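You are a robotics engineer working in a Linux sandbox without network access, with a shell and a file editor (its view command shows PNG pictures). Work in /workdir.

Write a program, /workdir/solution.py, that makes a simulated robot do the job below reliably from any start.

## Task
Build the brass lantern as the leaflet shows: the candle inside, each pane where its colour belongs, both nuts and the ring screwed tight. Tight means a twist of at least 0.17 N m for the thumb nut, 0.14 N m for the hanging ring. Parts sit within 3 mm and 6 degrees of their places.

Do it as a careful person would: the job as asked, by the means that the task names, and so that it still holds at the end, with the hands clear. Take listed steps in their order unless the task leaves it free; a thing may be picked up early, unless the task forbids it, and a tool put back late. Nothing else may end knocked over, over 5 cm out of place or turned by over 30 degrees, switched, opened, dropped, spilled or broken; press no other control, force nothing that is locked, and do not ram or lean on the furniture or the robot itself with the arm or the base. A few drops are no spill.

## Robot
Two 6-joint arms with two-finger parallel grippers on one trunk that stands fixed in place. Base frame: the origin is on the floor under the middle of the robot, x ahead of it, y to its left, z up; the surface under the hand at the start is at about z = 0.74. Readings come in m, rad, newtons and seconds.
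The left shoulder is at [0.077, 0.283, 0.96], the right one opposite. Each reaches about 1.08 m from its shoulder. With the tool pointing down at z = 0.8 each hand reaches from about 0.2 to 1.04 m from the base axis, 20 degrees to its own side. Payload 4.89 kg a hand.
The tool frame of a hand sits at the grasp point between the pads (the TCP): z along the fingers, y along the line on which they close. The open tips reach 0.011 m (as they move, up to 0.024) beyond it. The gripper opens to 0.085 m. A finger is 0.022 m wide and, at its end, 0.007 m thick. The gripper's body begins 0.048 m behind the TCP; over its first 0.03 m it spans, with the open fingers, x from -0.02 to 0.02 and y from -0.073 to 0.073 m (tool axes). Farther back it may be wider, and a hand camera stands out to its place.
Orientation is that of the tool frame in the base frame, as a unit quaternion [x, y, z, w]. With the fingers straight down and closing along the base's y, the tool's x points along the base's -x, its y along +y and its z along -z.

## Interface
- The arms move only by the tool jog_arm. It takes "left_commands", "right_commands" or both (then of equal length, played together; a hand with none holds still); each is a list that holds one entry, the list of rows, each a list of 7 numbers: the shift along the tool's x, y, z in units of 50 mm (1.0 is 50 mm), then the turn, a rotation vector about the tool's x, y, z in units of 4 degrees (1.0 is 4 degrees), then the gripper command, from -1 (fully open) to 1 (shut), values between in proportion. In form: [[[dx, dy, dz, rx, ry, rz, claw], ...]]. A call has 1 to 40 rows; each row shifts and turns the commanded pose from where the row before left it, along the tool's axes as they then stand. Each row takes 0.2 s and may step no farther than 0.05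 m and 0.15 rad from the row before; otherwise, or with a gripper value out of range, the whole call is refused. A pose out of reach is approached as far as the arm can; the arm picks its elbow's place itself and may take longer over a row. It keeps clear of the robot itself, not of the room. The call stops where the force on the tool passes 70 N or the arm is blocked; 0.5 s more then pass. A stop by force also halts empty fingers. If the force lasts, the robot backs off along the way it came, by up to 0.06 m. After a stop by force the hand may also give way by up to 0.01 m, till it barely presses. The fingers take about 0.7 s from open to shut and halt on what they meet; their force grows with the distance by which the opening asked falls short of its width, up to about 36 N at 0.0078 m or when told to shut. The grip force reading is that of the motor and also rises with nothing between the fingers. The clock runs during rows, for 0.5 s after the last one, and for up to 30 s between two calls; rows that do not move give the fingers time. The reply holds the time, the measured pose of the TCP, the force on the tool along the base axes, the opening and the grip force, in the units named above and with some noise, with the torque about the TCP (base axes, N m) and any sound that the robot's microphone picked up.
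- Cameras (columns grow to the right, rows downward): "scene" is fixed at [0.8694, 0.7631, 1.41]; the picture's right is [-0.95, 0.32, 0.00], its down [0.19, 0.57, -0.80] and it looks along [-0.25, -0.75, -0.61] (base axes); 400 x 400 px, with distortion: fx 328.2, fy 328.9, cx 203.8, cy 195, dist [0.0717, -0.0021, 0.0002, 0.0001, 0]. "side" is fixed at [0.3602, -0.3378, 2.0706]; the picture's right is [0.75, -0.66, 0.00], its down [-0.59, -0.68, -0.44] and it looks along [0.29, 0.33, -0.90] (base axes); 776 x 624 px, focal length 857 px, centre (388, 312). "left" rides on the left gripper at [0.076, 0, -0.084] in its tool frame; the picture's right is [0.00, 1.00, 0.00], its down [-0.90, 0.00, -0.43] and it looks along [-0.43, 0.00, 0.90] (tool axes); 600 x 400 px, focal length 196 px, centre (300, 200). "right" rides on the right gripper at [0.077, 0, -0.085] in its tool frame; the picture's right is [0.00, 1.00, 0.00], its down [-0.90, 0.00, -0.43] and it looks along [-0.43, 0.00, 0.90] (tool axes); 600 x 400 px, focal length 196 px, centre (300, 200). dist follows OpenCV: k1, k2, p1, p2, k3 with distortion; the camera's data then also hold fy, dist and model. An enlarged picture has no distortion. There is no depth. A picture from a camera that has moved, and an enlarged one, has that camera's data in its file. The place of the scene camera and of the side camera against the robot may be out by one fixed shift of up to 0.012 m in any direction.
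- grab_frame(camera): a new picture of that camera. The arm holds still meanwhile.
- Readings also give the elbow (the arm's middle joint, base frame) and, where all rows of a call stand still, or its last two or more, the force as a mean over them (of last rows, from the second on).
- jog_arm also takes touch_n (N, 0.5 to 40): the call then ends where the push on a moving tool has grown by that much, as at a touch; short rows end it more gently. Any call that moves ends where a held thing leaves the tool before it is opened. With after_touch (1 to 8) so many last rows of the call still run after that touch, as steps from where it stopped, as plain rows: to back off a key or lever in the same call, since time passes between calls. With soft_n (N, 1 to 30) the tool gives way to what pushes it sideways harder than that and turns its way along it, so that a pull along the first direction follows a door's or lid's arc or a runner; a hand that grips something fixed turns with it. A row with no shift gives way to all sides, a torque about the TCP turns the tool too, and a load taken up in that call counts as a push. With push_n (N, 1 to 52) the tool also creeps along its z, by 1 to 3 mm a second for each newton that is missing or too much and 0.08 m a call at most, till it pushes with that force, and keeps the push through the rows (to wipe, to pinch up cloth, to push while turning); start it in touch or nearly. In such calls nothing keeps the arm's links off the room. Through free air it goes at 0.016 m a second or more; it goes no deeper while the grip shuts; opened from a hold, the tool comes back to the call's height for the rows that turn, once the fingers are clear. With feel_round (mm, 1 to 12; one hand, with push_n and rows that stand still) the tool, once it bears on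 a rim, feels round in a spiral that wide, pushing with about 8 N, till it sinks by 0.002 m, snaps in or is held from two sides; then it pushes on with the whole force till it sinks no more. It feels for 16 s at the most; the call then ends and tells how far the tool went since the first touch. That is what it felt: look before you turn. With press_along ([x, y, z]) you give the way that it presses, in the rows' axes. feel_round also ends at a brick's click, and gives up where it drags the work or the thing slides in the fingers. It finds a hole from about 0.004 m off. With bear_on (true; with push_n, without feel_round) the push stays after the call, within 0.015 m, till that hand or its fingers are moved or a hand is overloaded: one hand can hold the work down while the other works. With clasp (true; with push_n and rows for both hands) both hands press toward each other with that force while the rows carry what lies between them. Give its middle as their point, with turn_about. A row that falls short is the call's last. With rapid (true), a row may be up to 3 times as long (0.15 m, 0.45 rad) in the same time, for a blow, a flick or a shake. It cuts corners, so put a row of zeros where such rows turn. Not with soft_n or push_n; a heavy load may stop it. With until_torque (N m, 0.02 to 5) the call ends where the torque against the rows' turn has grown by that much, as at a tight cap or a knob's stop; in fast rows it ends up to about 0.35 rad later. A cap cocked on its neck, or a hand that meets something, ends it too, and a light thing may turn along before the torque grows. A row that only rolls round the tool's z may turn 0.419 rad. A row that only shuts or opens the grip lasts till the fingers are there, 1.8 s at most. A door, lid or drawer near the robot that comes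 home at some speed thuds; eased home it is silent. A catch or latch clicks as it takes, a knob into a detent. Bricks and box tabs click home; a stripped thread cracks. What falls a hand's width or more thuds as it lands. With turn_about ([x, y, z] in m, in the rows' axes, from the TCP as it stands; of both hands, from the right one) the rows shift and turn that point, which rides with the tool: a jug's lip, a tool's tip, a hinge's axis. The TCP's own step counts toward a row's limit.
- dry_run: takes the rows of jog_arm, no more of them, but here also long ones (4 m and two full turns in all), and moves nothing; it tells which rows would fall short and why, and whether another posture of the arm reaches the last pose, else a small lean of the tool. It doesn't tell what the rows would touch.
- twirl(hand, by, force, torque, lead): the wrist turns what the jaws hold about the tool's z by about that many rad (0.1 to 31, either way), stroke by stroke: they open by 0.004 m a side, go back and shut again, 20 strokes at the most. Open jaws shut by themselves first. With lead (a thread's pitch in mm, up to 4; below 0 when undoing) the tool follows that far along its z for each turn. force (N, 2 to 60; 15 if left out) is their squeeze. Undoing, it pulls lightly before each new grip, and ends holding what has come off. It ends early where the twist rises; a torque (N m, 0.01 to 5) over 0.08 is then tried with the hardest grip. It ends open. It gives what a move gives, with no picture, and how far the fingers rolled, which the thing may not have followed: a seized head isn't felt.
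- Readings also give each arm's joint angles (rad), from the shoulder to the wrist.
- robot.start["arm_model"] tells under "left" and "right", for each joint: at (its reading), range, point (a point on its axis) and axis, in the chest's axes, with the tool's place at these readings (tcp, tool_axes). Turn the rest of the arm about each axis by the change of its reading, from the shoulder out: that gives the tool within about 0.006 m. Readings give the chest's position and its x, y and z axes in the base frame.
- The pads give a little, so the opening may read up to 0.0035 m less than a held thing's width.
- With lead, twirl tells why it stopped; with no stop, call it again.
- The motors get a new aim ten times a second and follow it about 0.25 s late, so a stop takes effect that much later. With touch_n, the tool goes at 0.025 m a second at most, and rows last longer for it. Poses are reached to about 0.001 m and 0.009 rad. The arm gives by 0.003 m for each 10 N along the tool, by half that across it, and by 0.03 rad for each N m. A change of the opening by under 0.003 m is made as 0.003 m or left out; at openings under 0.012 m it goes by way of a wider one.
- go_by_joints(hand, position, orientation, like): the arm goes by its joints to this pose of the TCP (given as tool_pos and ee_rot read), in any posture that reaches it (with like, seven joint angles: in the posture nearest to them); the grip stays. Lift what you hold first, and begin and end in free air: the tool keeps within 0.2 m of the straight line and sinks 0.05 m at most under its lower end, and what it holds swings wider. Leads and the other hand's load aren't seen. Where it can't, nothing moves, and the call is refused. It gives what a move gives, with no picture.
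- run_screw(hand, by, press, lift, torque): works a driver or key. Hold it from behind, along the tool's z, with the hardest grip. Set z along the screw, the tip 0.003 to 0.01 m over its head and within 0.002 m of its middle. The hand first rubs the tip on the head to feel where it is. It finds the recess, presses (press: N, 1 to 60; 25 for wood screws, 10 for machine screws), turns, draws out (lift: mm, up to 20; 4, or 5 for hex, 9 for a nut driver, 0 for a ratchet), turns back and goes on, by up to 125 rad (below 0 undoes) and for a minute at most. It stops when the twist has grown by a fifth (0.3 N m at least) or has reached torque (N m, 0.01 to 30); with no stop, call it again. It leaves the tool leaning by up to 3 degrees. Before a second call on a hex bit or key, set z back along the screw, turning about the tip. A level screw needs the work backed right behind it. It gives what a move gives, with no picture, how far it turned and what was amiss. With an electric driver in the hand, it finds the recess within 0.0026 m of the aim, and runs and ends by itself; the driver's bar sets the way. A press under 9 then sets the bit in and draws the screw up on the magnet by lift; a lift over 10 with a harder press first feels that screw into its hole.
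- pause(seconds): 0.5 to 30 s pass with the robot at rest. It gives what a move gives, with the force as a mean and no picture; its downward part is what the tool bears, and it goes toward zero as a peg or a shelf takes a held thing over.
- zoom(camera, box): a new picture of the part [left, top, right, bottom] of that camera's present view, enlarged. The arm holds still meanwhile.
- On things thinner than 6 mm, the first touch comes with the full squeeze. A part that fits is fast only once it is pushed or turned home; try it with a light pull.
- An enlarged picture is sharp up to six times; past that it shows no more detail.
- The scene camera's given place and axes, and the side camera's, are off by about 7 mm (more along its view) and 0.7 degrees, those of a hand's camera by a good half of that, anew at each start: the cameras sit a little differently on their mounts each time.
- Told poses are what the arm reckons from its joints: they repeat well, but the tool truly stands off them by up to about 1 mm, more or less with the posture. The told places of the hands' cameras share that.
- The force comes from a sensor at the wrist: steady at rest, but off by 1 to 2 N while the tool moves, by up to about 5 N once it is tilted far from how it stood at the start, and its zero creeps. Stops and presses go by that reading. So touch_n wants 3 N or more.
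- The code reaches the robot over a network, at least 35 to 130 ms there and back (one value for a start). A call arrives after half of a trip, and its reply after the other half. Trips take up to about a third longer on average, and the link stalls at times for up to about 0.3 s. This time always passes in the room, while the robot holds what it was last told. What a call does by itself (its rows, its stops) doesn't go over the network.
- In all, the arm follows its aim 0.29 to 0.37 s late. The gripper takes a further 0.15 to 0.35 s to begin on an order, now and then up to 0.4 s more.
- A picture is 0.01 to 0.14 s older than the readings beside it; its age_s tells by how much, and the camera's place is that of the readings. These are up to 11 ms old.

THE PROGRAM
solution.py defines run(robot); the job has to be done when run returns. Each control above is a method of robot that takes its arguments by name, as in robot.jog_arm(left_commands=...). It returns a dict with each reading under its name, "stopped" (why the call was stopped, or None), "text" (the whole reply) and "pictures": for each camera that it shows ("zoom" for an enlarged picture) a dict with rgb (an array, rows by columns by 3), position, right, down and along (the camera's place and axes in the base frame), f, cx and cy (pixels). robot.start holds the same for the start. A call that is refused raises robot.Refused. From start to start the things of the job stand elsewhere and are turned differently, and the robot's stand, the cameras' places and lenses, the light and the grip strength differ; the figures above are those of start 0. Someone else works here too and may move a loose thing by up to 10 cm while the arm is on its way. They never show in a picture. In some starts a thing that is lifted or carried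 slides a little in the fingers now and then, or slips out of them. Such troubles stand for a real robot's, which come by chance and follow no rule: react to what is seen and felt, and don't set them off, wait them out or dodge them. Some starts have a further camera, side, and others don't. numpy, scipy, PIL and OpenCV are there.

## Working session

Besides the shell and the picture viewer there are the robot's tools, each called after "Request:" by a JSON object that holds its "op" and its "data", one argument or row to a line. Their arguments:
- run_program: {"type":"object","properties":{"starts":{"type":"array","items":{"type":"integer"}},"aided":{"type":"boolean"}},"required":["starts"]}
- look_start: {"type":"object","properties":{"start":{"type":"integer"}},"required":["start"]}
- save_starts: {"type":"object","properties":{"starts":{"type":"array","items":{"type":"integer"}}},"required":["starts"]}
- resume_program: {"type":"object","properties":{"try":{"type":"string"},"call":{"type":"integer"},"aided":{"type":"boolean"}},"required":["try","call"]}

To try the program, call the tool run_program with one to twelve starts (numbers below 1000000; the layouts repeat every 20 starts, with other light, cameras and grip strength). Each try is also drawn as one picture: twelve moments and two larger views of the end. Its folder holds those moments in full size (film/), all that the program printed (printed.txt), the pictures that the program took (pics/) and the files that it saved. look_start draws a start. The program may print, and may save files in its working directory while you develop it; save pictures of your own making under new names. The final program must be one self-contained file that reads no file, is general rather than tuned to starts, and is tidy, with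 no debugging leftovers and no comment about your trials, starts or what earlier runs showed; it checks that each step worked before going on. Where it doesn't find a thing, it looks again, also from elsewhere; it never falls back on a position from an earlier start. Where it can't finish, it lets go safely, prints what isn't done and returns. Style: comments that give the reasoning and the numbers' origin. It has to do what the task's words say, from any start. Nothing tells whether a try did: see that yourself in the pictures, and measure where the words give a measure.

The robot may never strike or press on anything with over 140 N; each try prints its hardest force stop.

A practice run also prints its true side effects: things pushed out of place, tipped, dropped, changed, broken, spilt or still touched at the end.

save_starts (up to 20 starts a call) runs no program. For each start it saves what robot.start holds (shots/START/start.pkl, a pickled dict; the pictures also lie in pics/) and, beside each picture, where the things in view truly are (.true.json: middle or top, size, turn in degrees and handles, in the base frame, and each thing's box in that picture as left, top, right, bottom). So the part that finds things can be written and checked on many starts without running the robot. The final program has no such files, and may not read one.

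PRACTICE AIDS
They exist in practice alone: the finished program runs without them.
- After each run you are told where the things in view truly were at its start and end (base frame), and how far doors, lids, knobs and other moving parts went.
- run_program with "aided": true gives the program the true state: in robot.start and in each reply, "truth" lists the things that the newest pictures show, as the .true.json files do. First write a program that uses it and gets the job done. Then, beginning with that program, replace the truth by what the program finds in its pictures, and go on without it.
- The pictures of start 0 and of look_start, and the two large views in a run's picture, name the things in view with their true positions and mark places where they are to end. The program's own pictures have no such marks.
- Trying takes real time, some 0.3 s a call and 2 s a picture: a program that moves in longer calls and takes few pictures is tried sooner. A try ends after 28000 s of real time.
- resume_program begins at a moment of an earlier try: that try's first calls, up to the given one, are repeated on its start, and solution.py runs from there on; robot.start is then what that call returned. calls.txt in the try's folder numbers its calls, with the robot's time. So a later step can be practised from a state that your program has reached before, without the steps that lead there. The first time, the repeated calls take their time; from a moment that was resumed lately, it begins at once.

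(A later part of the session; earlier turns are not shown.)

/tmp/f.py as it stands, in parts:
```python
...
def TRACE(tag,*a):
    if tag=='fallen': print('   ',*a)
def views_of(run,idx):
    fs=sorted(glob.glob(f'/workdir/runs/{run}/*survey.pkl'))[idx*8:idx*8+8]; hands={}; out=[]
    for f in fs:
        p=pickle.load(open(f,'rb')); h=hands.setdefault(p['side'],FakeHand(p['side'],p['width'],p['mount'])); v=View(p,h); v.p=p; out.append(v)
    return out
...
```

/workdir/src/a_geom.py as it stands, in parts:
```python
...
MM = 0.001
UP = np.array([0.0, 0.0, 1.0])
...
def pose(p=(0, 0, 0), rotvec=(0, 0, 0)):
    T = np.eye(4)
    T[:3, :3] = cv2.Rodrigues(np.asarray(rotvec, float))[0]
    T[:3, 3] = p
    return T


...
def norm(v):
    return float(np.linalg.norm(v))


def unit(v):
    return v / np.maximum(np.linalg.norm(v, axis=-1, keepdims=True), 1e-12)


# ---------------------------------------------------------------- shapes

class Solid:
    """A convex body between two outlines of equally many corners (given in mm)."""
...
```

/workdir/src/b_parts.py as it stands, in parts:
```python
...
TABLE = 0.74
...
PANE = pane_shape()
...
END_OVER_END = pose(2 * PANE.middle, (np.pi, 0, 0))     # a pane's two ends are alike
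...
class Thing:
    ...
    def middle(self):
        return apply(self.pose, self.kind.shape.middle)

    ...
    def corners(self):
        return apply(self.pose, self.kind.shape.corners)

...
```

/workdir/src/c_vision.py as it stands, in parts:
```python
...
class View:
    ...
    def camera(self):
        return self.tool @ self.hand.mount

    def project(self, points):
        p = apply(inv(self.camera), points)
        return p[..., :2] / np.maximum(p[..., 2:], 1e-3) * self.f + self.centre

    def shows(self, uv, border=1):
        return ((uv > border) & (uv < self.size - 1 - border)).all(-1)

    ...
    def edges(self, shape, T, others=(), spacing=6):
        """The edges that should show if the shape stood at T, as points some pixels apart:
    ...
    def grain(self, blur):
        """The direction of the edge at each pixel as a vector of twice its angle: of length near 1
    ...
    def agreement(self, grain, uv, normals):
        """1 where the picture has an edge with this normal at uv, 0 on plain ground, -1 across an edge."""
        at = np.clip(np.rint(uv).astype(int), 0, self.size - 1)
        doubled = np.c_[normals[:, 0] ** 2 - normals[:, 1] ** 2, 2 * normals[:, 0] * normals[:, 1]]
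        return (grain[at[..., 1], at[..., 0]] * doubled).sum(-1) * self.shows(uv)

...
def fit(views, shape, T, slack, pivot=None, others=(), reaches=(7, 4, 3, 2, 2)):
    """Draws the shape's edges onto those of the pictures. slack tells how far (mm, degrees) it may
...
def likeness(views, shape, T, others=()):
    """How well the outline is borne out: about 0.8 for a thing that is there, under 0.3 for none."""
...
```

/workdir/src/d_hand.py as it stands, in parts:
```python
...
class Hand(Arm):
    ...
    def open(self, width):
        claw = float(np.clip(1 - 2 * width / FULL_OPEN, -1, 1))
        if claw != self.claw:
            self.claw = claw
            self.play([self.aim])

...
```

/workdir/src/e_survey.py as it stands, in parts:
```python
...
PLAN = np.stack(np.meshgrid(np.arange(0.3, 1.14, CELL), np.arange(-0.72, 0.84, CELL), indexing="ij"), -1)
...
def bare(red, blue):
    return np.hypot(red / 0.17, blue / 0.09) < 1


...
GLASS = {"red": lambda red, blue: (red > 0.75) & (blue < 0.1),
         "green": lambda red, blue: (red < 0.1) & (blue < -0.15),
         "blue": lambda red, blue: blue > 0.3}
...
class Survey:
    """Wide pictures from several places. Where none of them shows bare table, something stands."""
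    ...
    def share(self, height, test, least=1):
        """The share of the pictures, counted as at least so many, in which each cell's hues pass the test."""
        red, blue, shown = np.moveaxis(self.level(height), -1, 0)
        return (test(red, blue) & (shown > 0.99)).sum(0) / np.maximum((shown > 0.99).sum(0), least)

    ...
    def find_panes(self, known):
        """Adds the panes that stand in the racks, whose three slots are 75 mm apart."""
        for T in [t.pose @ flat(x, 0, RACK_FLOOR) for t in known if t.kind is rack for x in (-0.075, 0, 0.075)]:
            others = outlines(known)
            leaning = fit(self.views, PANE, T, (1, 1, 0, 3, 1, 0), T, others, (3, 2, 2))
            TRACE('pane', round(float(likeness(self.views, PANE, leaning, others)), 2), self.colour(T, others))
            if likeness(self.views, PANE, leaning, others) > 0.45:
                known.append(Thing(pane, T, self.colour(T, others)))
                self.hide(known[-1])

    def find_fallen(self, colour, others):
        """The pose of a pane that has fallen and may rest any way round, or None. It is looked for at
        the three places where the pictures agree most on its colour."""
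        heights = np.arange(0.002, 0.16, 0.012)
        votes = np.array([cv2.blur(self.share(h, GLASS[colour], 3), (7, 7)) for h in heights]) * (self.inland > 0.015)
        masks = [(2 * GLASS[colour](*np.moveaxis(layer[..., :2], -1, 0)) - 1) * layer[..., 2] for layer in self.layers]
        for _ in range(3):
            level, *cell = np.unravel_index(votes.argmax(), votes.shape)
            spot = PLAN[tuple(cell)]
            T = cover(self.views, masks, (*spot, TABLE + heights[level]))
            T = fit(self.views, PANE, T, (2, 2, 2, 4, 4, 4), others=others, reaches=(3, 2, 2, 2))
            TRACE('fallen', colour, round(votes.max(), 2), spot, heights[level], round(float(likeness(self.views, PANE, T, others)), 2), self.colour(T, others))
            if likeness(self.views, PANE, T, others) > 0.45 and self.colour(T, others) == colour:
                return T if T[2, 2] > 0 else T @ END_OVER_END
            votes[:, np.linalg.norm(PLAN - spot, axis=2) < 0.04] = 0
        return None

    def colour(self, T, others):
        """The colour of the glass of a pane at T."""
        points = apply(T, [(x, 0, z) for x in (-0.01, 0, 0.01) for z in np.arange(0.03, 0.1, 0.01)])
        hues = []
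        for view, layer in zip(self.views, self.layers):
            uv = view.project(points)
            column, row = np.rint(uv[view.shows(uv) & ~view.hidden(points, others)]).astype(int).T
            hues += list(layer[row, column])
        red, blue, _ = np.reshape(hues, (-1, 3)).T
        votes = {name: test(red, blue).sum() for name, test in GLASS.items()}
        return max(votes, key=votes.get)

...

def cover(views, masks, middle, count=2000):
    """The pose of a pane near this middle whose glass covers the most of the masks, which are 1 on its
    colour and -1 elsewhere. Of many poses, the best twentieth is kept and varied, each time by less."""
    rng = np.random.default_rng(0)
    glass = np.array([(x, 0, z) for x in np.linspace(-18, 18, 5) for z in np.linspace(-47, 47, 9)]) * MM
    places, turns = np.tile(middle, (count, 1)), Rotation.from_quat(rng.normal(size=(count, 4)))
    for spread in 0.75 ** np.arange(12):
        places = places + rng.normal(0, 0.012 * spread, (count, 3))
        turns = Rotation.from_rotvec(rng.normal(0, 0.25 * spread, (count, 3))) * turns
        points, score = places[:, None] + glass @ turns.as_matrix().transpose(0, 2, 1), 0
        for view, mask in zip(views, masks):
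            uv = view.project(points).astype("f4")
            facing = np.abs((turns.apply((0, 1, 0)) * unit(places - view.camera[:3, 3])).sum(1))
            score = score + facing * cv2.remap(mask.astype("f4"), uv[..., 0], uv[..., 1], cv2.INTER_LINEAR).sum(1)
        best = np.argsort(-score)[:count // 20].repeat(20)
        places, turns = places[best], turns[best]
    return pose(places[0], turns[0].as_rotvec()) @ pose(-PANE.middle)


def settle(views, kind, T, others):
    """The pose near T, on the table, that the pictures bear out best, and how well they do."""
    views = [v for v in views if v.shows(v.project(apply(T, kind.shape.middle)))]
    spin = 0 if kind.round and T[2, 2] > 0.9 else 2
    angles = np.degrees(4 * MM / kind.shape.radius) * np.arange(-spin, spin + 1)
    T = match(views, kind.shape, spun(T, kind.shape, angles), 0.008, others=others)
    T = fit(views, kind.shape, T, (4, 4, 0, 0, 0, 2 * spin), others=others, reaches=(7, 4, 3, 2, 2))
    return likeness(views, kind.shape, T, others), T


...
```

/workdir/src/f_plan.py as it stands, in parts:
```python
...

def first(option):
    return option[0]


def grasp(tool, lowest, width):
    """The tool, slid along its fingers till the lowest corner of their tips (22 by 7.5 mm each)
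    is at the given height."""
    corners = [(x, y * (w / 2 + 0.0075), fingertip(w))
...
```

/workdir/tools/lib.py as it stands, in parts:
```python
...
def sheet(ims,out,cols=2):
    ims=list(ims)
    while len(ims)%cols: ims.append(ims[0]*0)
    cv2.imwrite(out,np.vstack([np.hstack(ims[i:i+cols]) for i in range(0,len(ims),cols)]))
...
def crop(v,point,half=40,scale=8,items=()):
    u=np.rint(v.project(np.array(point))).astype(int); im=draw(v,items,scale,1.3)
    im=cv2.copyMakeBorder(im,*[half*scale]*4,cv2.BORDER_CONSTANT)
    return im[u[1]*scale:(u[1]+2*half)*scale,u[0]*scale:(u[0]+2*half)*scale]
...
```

View /tmp/a.png

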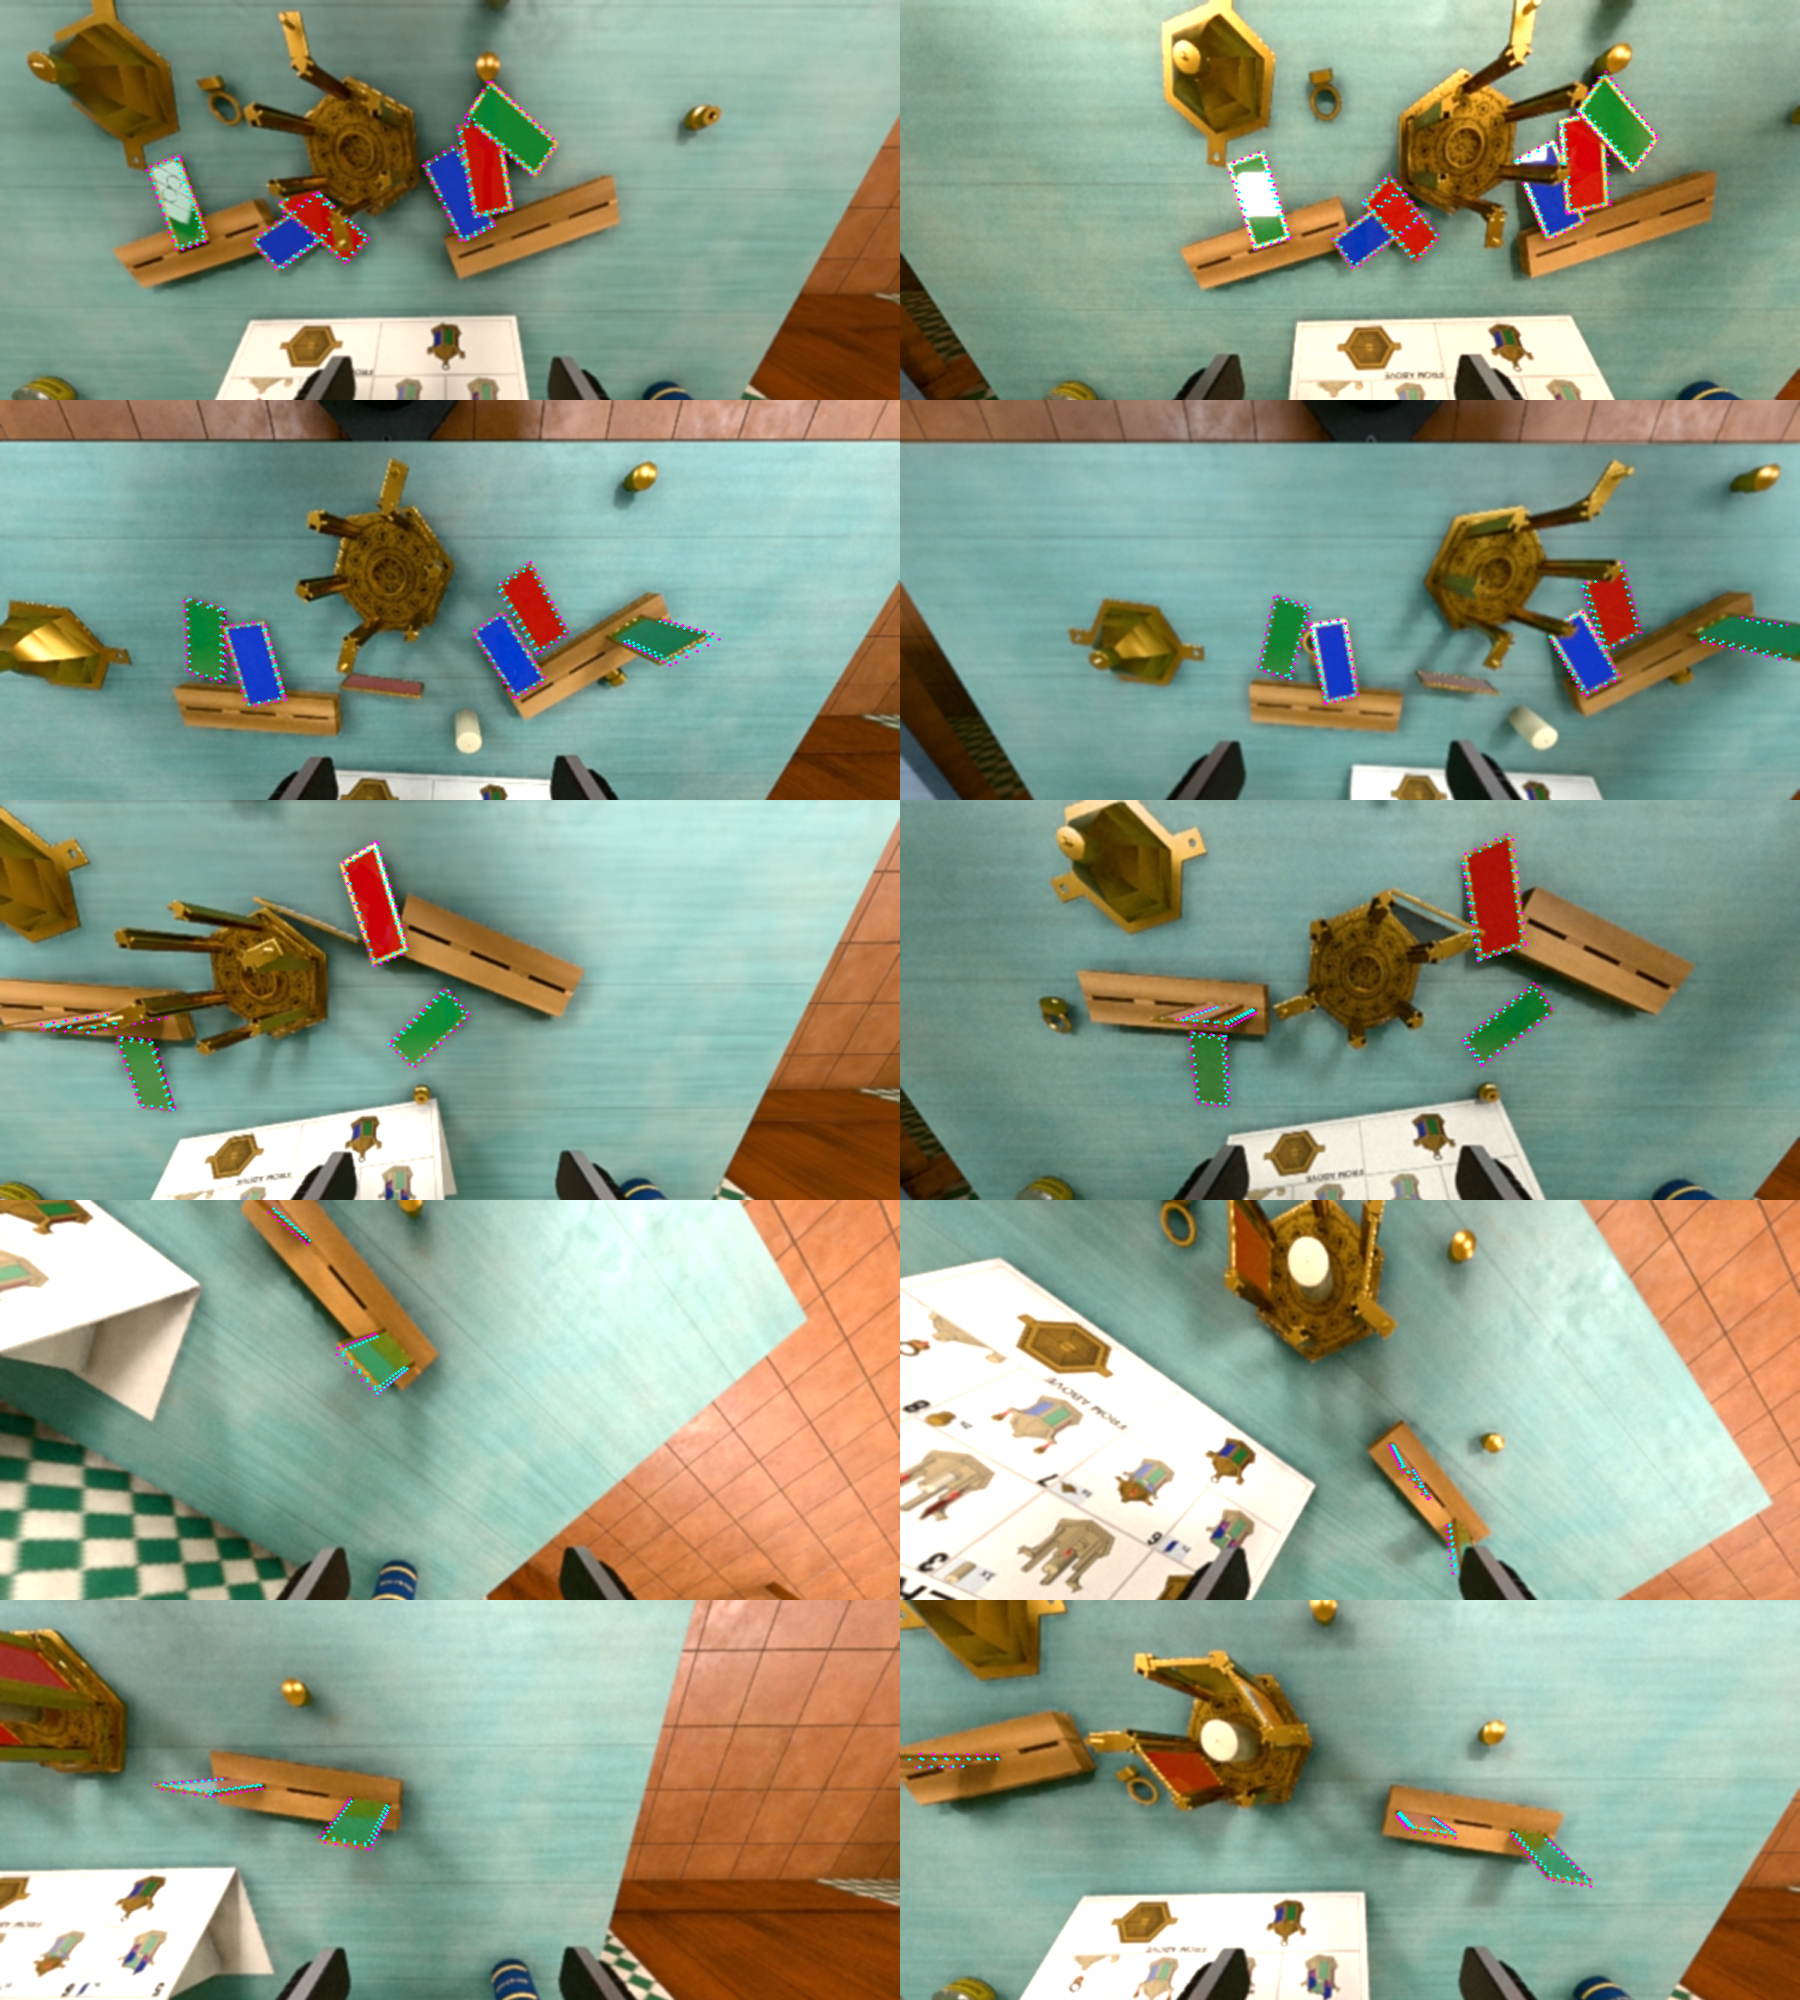

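```bash
cd /workdir && grep -h "^PANE" runs/01[2-6]*/log.txt | awk '{print $2}' | sort -n | uniq -c | awk '{printf "%s:%s ", $2,$1}'; echo; grep -H "^PANE 0\.[3-6]" runs/01[2-6]*/log.txt | head -40
```

```text
-0.02:1 -0.0:1 0.01:1 0.03:1 0.04:1 0.06:1 0.08:2 0.09:4 0.1:1 0.11:1 0.12:2 0.13:3 0.15:2 0.16:2 0.17:1 0.18:1 0.22:2 0.24:1 0.25:2 0.27:1 0.3:1 0.37:2 0.45:1 0.5:1 0.55:1 0.62:1 0.64:1 0.65:4 0.66:1 0.67:1 0.68:5 0.69:5 0.7:4 0.71:5 0.72:5 0.73:4 0.74:7 0.75:7 0.76:10 0.77:13 0.78:13 0.79:13 0.8:5 0.81:6 0.82:5 0.83:2 0.84:1 0.85:1 
runs/012_start21/log.txt:PANE 0.69 green
runs/012_start38/log.txt:PANE 0.69 green
runs/013_start23/log.txt:PANE 0.66 green
runs/013_start23/log.txt:PANE 0.62 green
runs/013_start28/log.txt:PANE 0.65 green
runs/013_start28/log.txt:PANE 0.65 green
runs/013_start32/log.txt:PANE 0.69 green
runs/013_start38/log.txt:PANE 0.68 green
runs/015_start103/log.txt:PANE 0.68 blue
runs/015_start103/log.txt:PANE 0.69 green
runs/015_start108/log.txt:PANE 0.65 green
runs/015_start108/log.txt:PANE 0.68 green
runs/015_start112/log.txt:PANE 0.67 green
runs/015_start112/log.txt:PANE 0.65 green
runs/015_start112/log.txt:PANE 0.37 green
runs/015_start112/log.txt:PANE 0.37 green
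runs/015_start112/log.txt:PANE 0.3 green
runs/016_start42/log.txt:PANE 0.5 green
runs/016_start45/log.txt:PANE 0.55 green
runs/016_start45/log.txt:PANE 0.45 green
runs/016_start45/log.txt:PANE 0.68 red
runs/016_start46/log.txt:PANE 0.69 green
runs/016_start46/log.txt:PANE 0.64 blue
runs/016_start46/log.txt:PANE 0.68 green
```

```bash
cd /workdir && python3 - <<'E'
p='src/e_survey.py'; s=open(p).read()
a=s.index("    def find_fallen"); b=s.index("    def colour(self")
s=s[:a]+'''    def find_fallen(self, colour, others):
        """The pose of a pane that has fallen and may rest any way round, or None. It is looked for at
        the places where the pictures agree most on its colour, with table behind them."""
        heights = np.arange(0.002, 0.12, 0.012)
        votes = np.array([cv2.blur(self.share(h, GLASS[colour], 3), (7, 7)) * (self.inland > 0.03 + 2 * h) for h in heights])
        masks = []
        for red, blue, shown in (np.moveaxis(layer, -1, 0) for layer in self.layers):
            masks.append(np.select([GLASS[colour](red, blue), bare(red, blue)], [1, -1], OTHER).astype("f4") * shown)
        best = (0.5, None)
        for _ in range(4):
            level, *cell = np.unravel_index(votes.argmax(), votes.shape)
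            spot = PLAN[tuple(cell)]
            T = cover(self.views, masks, (*spot, TABLE + heights[level]))
            T = fit(self.views, PANE, T, (2, 2, 2, 4, 4, 4), others=others, reaches=(3, 2, 2, 2))
            quality = likeness(self.views, PANE, T, others) * (self.colour(T, others) == colour)
            TRACE('fallen', colour, round(votes.max(), 2), spot, round(heights[level], 3), round(float(likeness(self.views, PANE, T, others)), 2), self.colour(T, others))
            best = max(best, (quality, T if T[2, 2] > 0 else T @ END_OVER_END), key=first)
            votes[:, np.linalg.norm(PLAN - spot, axis=2) < 0.03] = 0
        return best[1]

'''+s[b:]
a=s.index("def cover("); b=s.index("def settle(")
s=s[:a]+'''def cover(views, masks, middle, count=2000):
    """The pose of a pane near this middle whose glass covers the most of the masks and whose border
    lies on edges. Of many random poses, the best twentieth is kept and varied, each time by less."""
    rng = np.random.default_rng(0)
    glass = np.array([(x, 0, z) for x in np.linspace(-16, 16, 4) for z in np.linspace(-46, 46, 8)]) * MM
    border = [(22 * s, 0, z) for s in (1, -1) for z in np.linspace(-48, 48, 9)]
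    border = np.array(border + [(x, 0, 52 * s) for s in (1, -1) for x in np.linspace(-18, 18, 4)]) * MM
    onward = border + MM * np.repeat([UP, (1, 0, 0)], (18, 8), axis=0)
    places, turns = np.tile(middle, (count, 1)), Rotation.from_quat(rng.normal(size=(count, 4)))
    for spread in 0.78 ** np.arange(12):
        places = places + rng.normal(0, 0.014 * spread, (count, 3))
        turns = Rotation.from_rotvec(rng.normal(0, 0.25 * spread, (count, 3))) * turns
        axes, score = turns.as_matrix(), 0
        for view, mask in zip(views, masks):
            inner, a, b = (view.project(places[:, None] + p @ axes.transpose(0, 2, 1)) for p in (glass, border, onward))
            facing = np.abs((axes[..., 1] * unit(places - view.camera[:3, 3])).sum(1))
            score = score + facing * cv2.remap(mask, inner.astype("f4"), None, cv2.INTER_LINEAR).mean(1)
            score = score + EDGY * view.agreement(view.grain(2), a, unit(b - a)[..., ::-1] * [1, -1]).mean(1)
        best = np.argsort(-score)[:count // 20].repeat(20)
        places, turns = places[best], turns[best]
    return pose(places[0], turns[0].as_rotvec()) @ pose(-PANE.middle)


OTHER, EDGY = -0.2, 1.0


'''+s[b:]
s=s.replace("if likeness(self.views, PANE, leaning, others) > 0.45:","if likeness(self.views, PANE, leaning, others) > 0.58:")
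open(p,'w').write(s)
p='src/c_vision.py'; s=open(p).read()
s=s.replace("doubled = np.c_[normals[:, 0] ** 2 - normals[:, 1] ** 2, 2 * normals[:, 0] * normals[:, 1]]","doubled = np.stack([normals[..., 0] ** 2 - normals[..., 1] ** 2, 2 * normals[..., 0] * normals[..., 1]], -1)")
open(p,'w').write(s)
p='src/f_plan.py'; s=open(p).read()
s=s.replace('''def first(option):
    return option[0]


''','')
open(p,'w').write(s)
p='src/a_geom.py'; s=open(p).read()
s=s.replace('''

# ---------------------------------------------------------------- shapes''','''

def first(option):
    return option[0]


# ---------------------------------------------------------------- shapes''')
open(p,'w').write(s)
E
export OMP_NUM_THREADS=1; python3 /tmp/f.py | grep -v "^    "
```

```text
016_start41
['frame', 'roof', 'rack', 'rack']
red [773.76   0.76 751.24] up [0.29 0.96 0.05] lowest -0.5 err [1.24 0.24 0.76] 5.6 s
red [706.48 211.48 755.83] up [-0.05  0.97  0.25] lowest -0.9 err [-0.48 -1.48 -0.83] 5.4 s
green [ 748.51 -181.57  760.16] up [-0.04 -0.94  0.34] lowest -0.7 err [ 0.49  0.57 -0.16] 5.2 s
green [665.67 243.43 746.68] up [ 0.28 -0.96  0.01] lowest -2.4 err [ 0.33 -2.43  2.32] 5.1 s
blue [736.9  178.8  757.41] up [-0.02 -0.96  0.27] lowest 0.3 err [ 1.1   0.2  -1.41] 5.5 s
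blue [784.66 -35.25 762.28] up [-0.07 -0.97  0.23] lowest 6.3 err [ 1.34 -0.75 -3.28] 5.5 s
016_start42
['frame', 'roof', 'rack', 'rack']
red [583.57 284.79 743.49] up [ 0.03 -1.    0.  ] lowest 0.6 err [ 1.43  0.21 -1.49] 5.4 s
red [478.18  80.14 756.57] up [0.25 0.1  0.96] lowest -41.7 err [203.82   1.86   7.43] 5.5 s
green [ 625.97 -160.42  743.  ] up [-0.02  1.    0.  ] lowest 0.4 err [ 0.03  0.42 -1.  ] 5.1 s
green [598.86 388.8  825.46] up [0.01 0.   1.  ] lowest 31.2 err [ 3.14  5.2  -5.46] 5.2 s
blue [641.03 253.12 760.11] up [-0.02 -0.95  0.31] lowest 1.2 err [ 0.97  0.88 -3.11] 4.9 s
blue [651.45 -87.36 764.52] up [ 0.32 -0.91  0.27] lowest 0.3 err [ 0.55  0.36 -1.52] 4.9 s
016_start45
['frame', 'roof', 'rack', 'rack', 'red pane']
red [647.25  85.39 759.9 ] up [-0.28 -0.94  0.19] lowest 0.9 err [ 0.75 -0.39 -1.9 ] 5.3 s
green [786.42 139.73 743.08] up [0.01 1.   0.  ] lowest 0.5 err [-0.42 -0.73 -1.08] 5.1 s
green [ 851.9  -274.43  743.21] up [-0.05  1.    0.  ] lowest -0.3 err [ 1.1  -0.57 -1.21] 5.0 s
blue [662.58  18.03 761.05] up [-1.    0.01  0.08] lowest -7.1 err [-0.58 -0.03  2.95] 5.1 s
blue NOT FOUND
015_start112
['frame', 'roof', 'rack', 'rack', 'green pane', 'blue pane', 'blue pane']
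green [ 741.57 -240.48  744.02] up [-0.97 -0.23  0.03] lowest -21.4 err None 5.2 s
015_start112
['frame', 'roof', 'rack', 'rack', 'blue pane', 'blue pane']
green [806.22 397.14 811.66] up [0.   0.24 0.97] lowest 18.8 err None 5.1 s
```

```bash
cd /workdir && python3 - <<'E'
p='src/e_survey.py'; s=open(p).read()
s=s.replace('''        axes, score = turns.as_matrix(), 0
''','''        axes, score = turns.as_matrix(), 0
        places[:, 2] = np.maximum(places[:, 2], TABLE + np.abs(axes[:, 2]) @ PANE.corners.max(0) * [1] - np.abs(axes[:, 2, 2]) * PANE.middle[2])
''').replace("TABLE + np.abs(axes[:, 2]) @ PANE.corners.max(0) * [1] - np.abs(axes[:, 2, 2]) * PANE.middle[2])","TABLE + np.abs(axes[:, 2]) @ np.ptp(PANE.corners, axis=0) / 2)")
open(p,'w').write(s)
E
export OMP_NUM_THREADS=1; python3 /tmp/f.py | sed -n '/start42/,$p' 
```

```text
016_start42
['frame', 'roof', 'rack', 'rack']
    red 1.0 [0.61 0.31] 0.002 0.88 red
    red 0.97 [0.56 0.26] 0.014 0.88 red
    red 0.93 [0.59 0.28] 0.014 0.9 red
    red 0.6 [0.62 0.28] 0.026 0.87 red
red [584.26 284.37 744.4 ] up [-0.01 -1.    0.  ] lowest 2.1 err [ 0.74  0.63 -2.4 ] 5.4 s
    red 0.15 [0.49 0.03] 0.002 0.68 red
    red 0.14 [0.5  0.06] 0.026 0.53 red
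    red 0.13 [0.53 0.16] 0.002 0.46 red
    red 0.13 [0.53 0.12] 0.026 0.48 red
red [481.29  76.68 798.8 ] up [ 0.27 -0.1   0.96] lowest 0.4 err [200.71   5.32 -34.8 ] 5.4 s
    green 1.0 [ 0.63 -0.17] 0.002 0.86 green
    green 1.0 [ 0.66 -0.18] 0.002 0.86 green
    green 1.0 [ 0.59 -0.15] 0.014 0.85 green
    green 0.62 [ 0.65 -0.15] 0.038 0.87 green
green [ 626.24 -160.84  744.73] up [-0.07 -1.    0.01] lowest 0.6 err [-0.24  0.84 -2.73] 4.7 s
    green 0.6 [0.59 0.37] 0.086 0.8 green
    green 0.54 [ 1.14 -0.42] 0.014 0.65 red
    green 0.53 [0.59 0.4 ] 0.086 0.82 green
    green 0.52 [0.88 0.25] 0.038 0.66 red
green [598.83 388.73 824.99] up [0. 0. 1.] lowest 30.9 err [ 3.17  5.27 -4.99] 5.2 s
    blue 1.0 [0.62 0.25] 0.014 0.91 blue
    blue 1.0 [0.65 0.26] 0.026 0.9 blue
    blue 1.0 [ 0.68 -0.08] 0.026 0.82 blue
    blue 1.0 [ 0.63 -0.1 ] 0.026 0.77 blue
blue [640.9  253.24 760.05] up [ 0.01 -0.95  0.31] lowest 1.2 err [ 1.1   0.76 -3.05] 5.2 s
    blue 1.0 [ 0.68 -0.08] 0.026 0.82 blue
    blue 1.0 [ 0.63 -0.1 ] 0.026 0.77 blue
    blue 0.93 [1.   0.58] 0.074 0.52 blue
    blue 0.93 [1.04 0.59] 0.026 0.53 blue
blue [651.34 -87.42 764.19] up [-0.33  0.9   0.27] lowest -0.4 err [ 0.66  0.42 -1.19] 5.2 s
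016_start45
['frame', 'roof', 'rack', 'rack', 'red pane']
    red 0.92 [0.68 0.1 ] 0.026 0.81 red
    red 0.88 [0.65 0.09] 0.026 0.82 red
    red 0.76 [0.62 0.09] 0.026 0.82 red
    red 0.5 [0.64 0.06] 0.05 0.83 red
red [647.47  84.76 759.2 ] up [-0.26 -0.95  0.18] lowest 1.5 err [ 0.53  0.24 -1.2 ] 5.4 s
    green 1.0 [0.79 0.13] 0.002 0.88 green
    green 1.0 [ 0.82 -0.28] 0.002 0.85 green
    green 0.99 [ 0.89 -0.27] 0.002 0.83 green
    green 0.95 [0.81 0.11] 0.002 0.89 green
green [786.43 139.81 742.99] up [-0.03 -1.    0.  ] lowest 0.1 err [-0.43 -0.81 -0.99] 5.4 s
    green 1.0 [ 0.82 -0.28] 0.002 0.85 green
    green 0.99 [ 0.89 -0.27] 0.002 0.83 green
    green 0.93 [ 0.85 -0.28] 0.002 0.83 green
    green 0.79 [ 0.86 -0.26] 0.026 0.83 green
green [ 852.24 -274.48  742.51] up [-0.  1.  0.] lowest 0.4 err [ 0.76 -0.52 -0.51] 5.3 s
    blue 0.63 [1.07 0.49] 0.002 0.29 blue
    blue 0.54 [0.65 0.06] 0.062 0.68 blue
    blue 0.52 [1.07 0.46] 0.014 0.48 blue
    blue 0.45 [1.05 0.44] 0.026 0.41 blue
blue [662.17  19.85 764.78] up [1.   0.01 0.  ] lowest 0.7 err [-0.17 -1.85 -0.78] 5.1 s
    blue 0.63 [1.07 0.49] 0.002 0.29 blue
    blue 0.52 [1.07 0.46] 0.014 0.48 blue
    blue 0.45 [1.05 0.44] 0.026 0.41 blue
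    blue 0.39 [0.93 0.03] 0.038 0.6 red
blue NOT FOUND
015_start112
['frame', 'roof', 'rack', 'rack', 'green pane', 'blue pane', 'blue pane']
    green 0.78 [0.83 0.38] 0.002 0.64 green
    green 0.69 [ 0.76 -0.31] 0.002 0.58 green
    green 0.67 [0.8  0.41] 0.098 0.62 green
    green 0.67 [ 1.13 -0.31] 0.062 0.3 green
green [814.67 393.45 795.39] up [ 0.07 -0.15  0.99] lowest 0.3 err None 5.3 s
015_start112
['frame', 'roof', 'rack', 'rack', 'blue pane', 'blue pane']
    green 0.79 [0.81 0.4 ] 0.074 0.75 green
    green 0.65 [0.84 0.38] 0.002 0.76 green
    green 0.56 [0.83 0.35] 0.014 0.73 green
    green 0.52 [0.8  0.37] 0.11 0.76 green
green [805.91 397.23 811.65] up [-0.01  0.25  0.97] lowest 18.7 err None 5.3 s
```

```bash
cd /workdir && grep -o "green pane middle[^;]*" runs/015_start112/*.txt | head; cat > /tmp/g.py <<'E'
exec(open('/tmp/f.py').read().split('ims=[]')[0])
ims=[]
for run,idx,c,pt in [('015_start112',1,'green',(.81,.396,.81)),('016_start42',1,'red',(.682,.082,.764)),('016_start45',1,'blue',(.757,-.229,.82))]:
    views=views_of(run,idx)
    for v in views: ims.append(crop(v,pt,45,3) if v.shows(v.project(np.array(pt))) else np.zeros((270,270,3),'u1'))
    s=Survey(views)
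    for v,l in zip(views,s.layers):
        u=np.rint(v.project(np.array(pt))).astype(int)
        if v.shows(u): print(c,l[u[1],u[0]])
sheet(ims,'/tmp/a.png',8)
E
python3 /tmp/g.py
```

```text
green [-1.29 -0.49  1.  ]
green [-0.43 -0.38  1.  ]
green [-0.1  -0.14  0.  ]
green [-1.27 -0.46  0.  ]
green [ 0.38 -0.38  0.  ]
green [ 0.34 -0.17  0.  ]
green [ 0.35 -0.24  0.  ]
green [-0.46 -0.27  0.  ]
red [0.68 0.   1.  ]
red [ 0.45 -0.61  1.  ]
red [ 0.47 -0.87  1.  ]
red [ 0.82 -0.03  1.  ]
red [ 0.26 -0.08  1.  ]
red [ 0.09 -0.    1.  ]
red [ 0.14 -0.03  1.  ]
red [ 0.43 -0.05  1.  ]
blue [ 0.53 -0.23  1.  ]
blue [-0.47  0.6   1.  ]
blue [0.24 0.04 0.  ]
blue [ 0.68 -1.34  1.  ]
blue [ 0.53 -0.22  1.  ]
blue [ 0.36 -0.08  0.  ]
```

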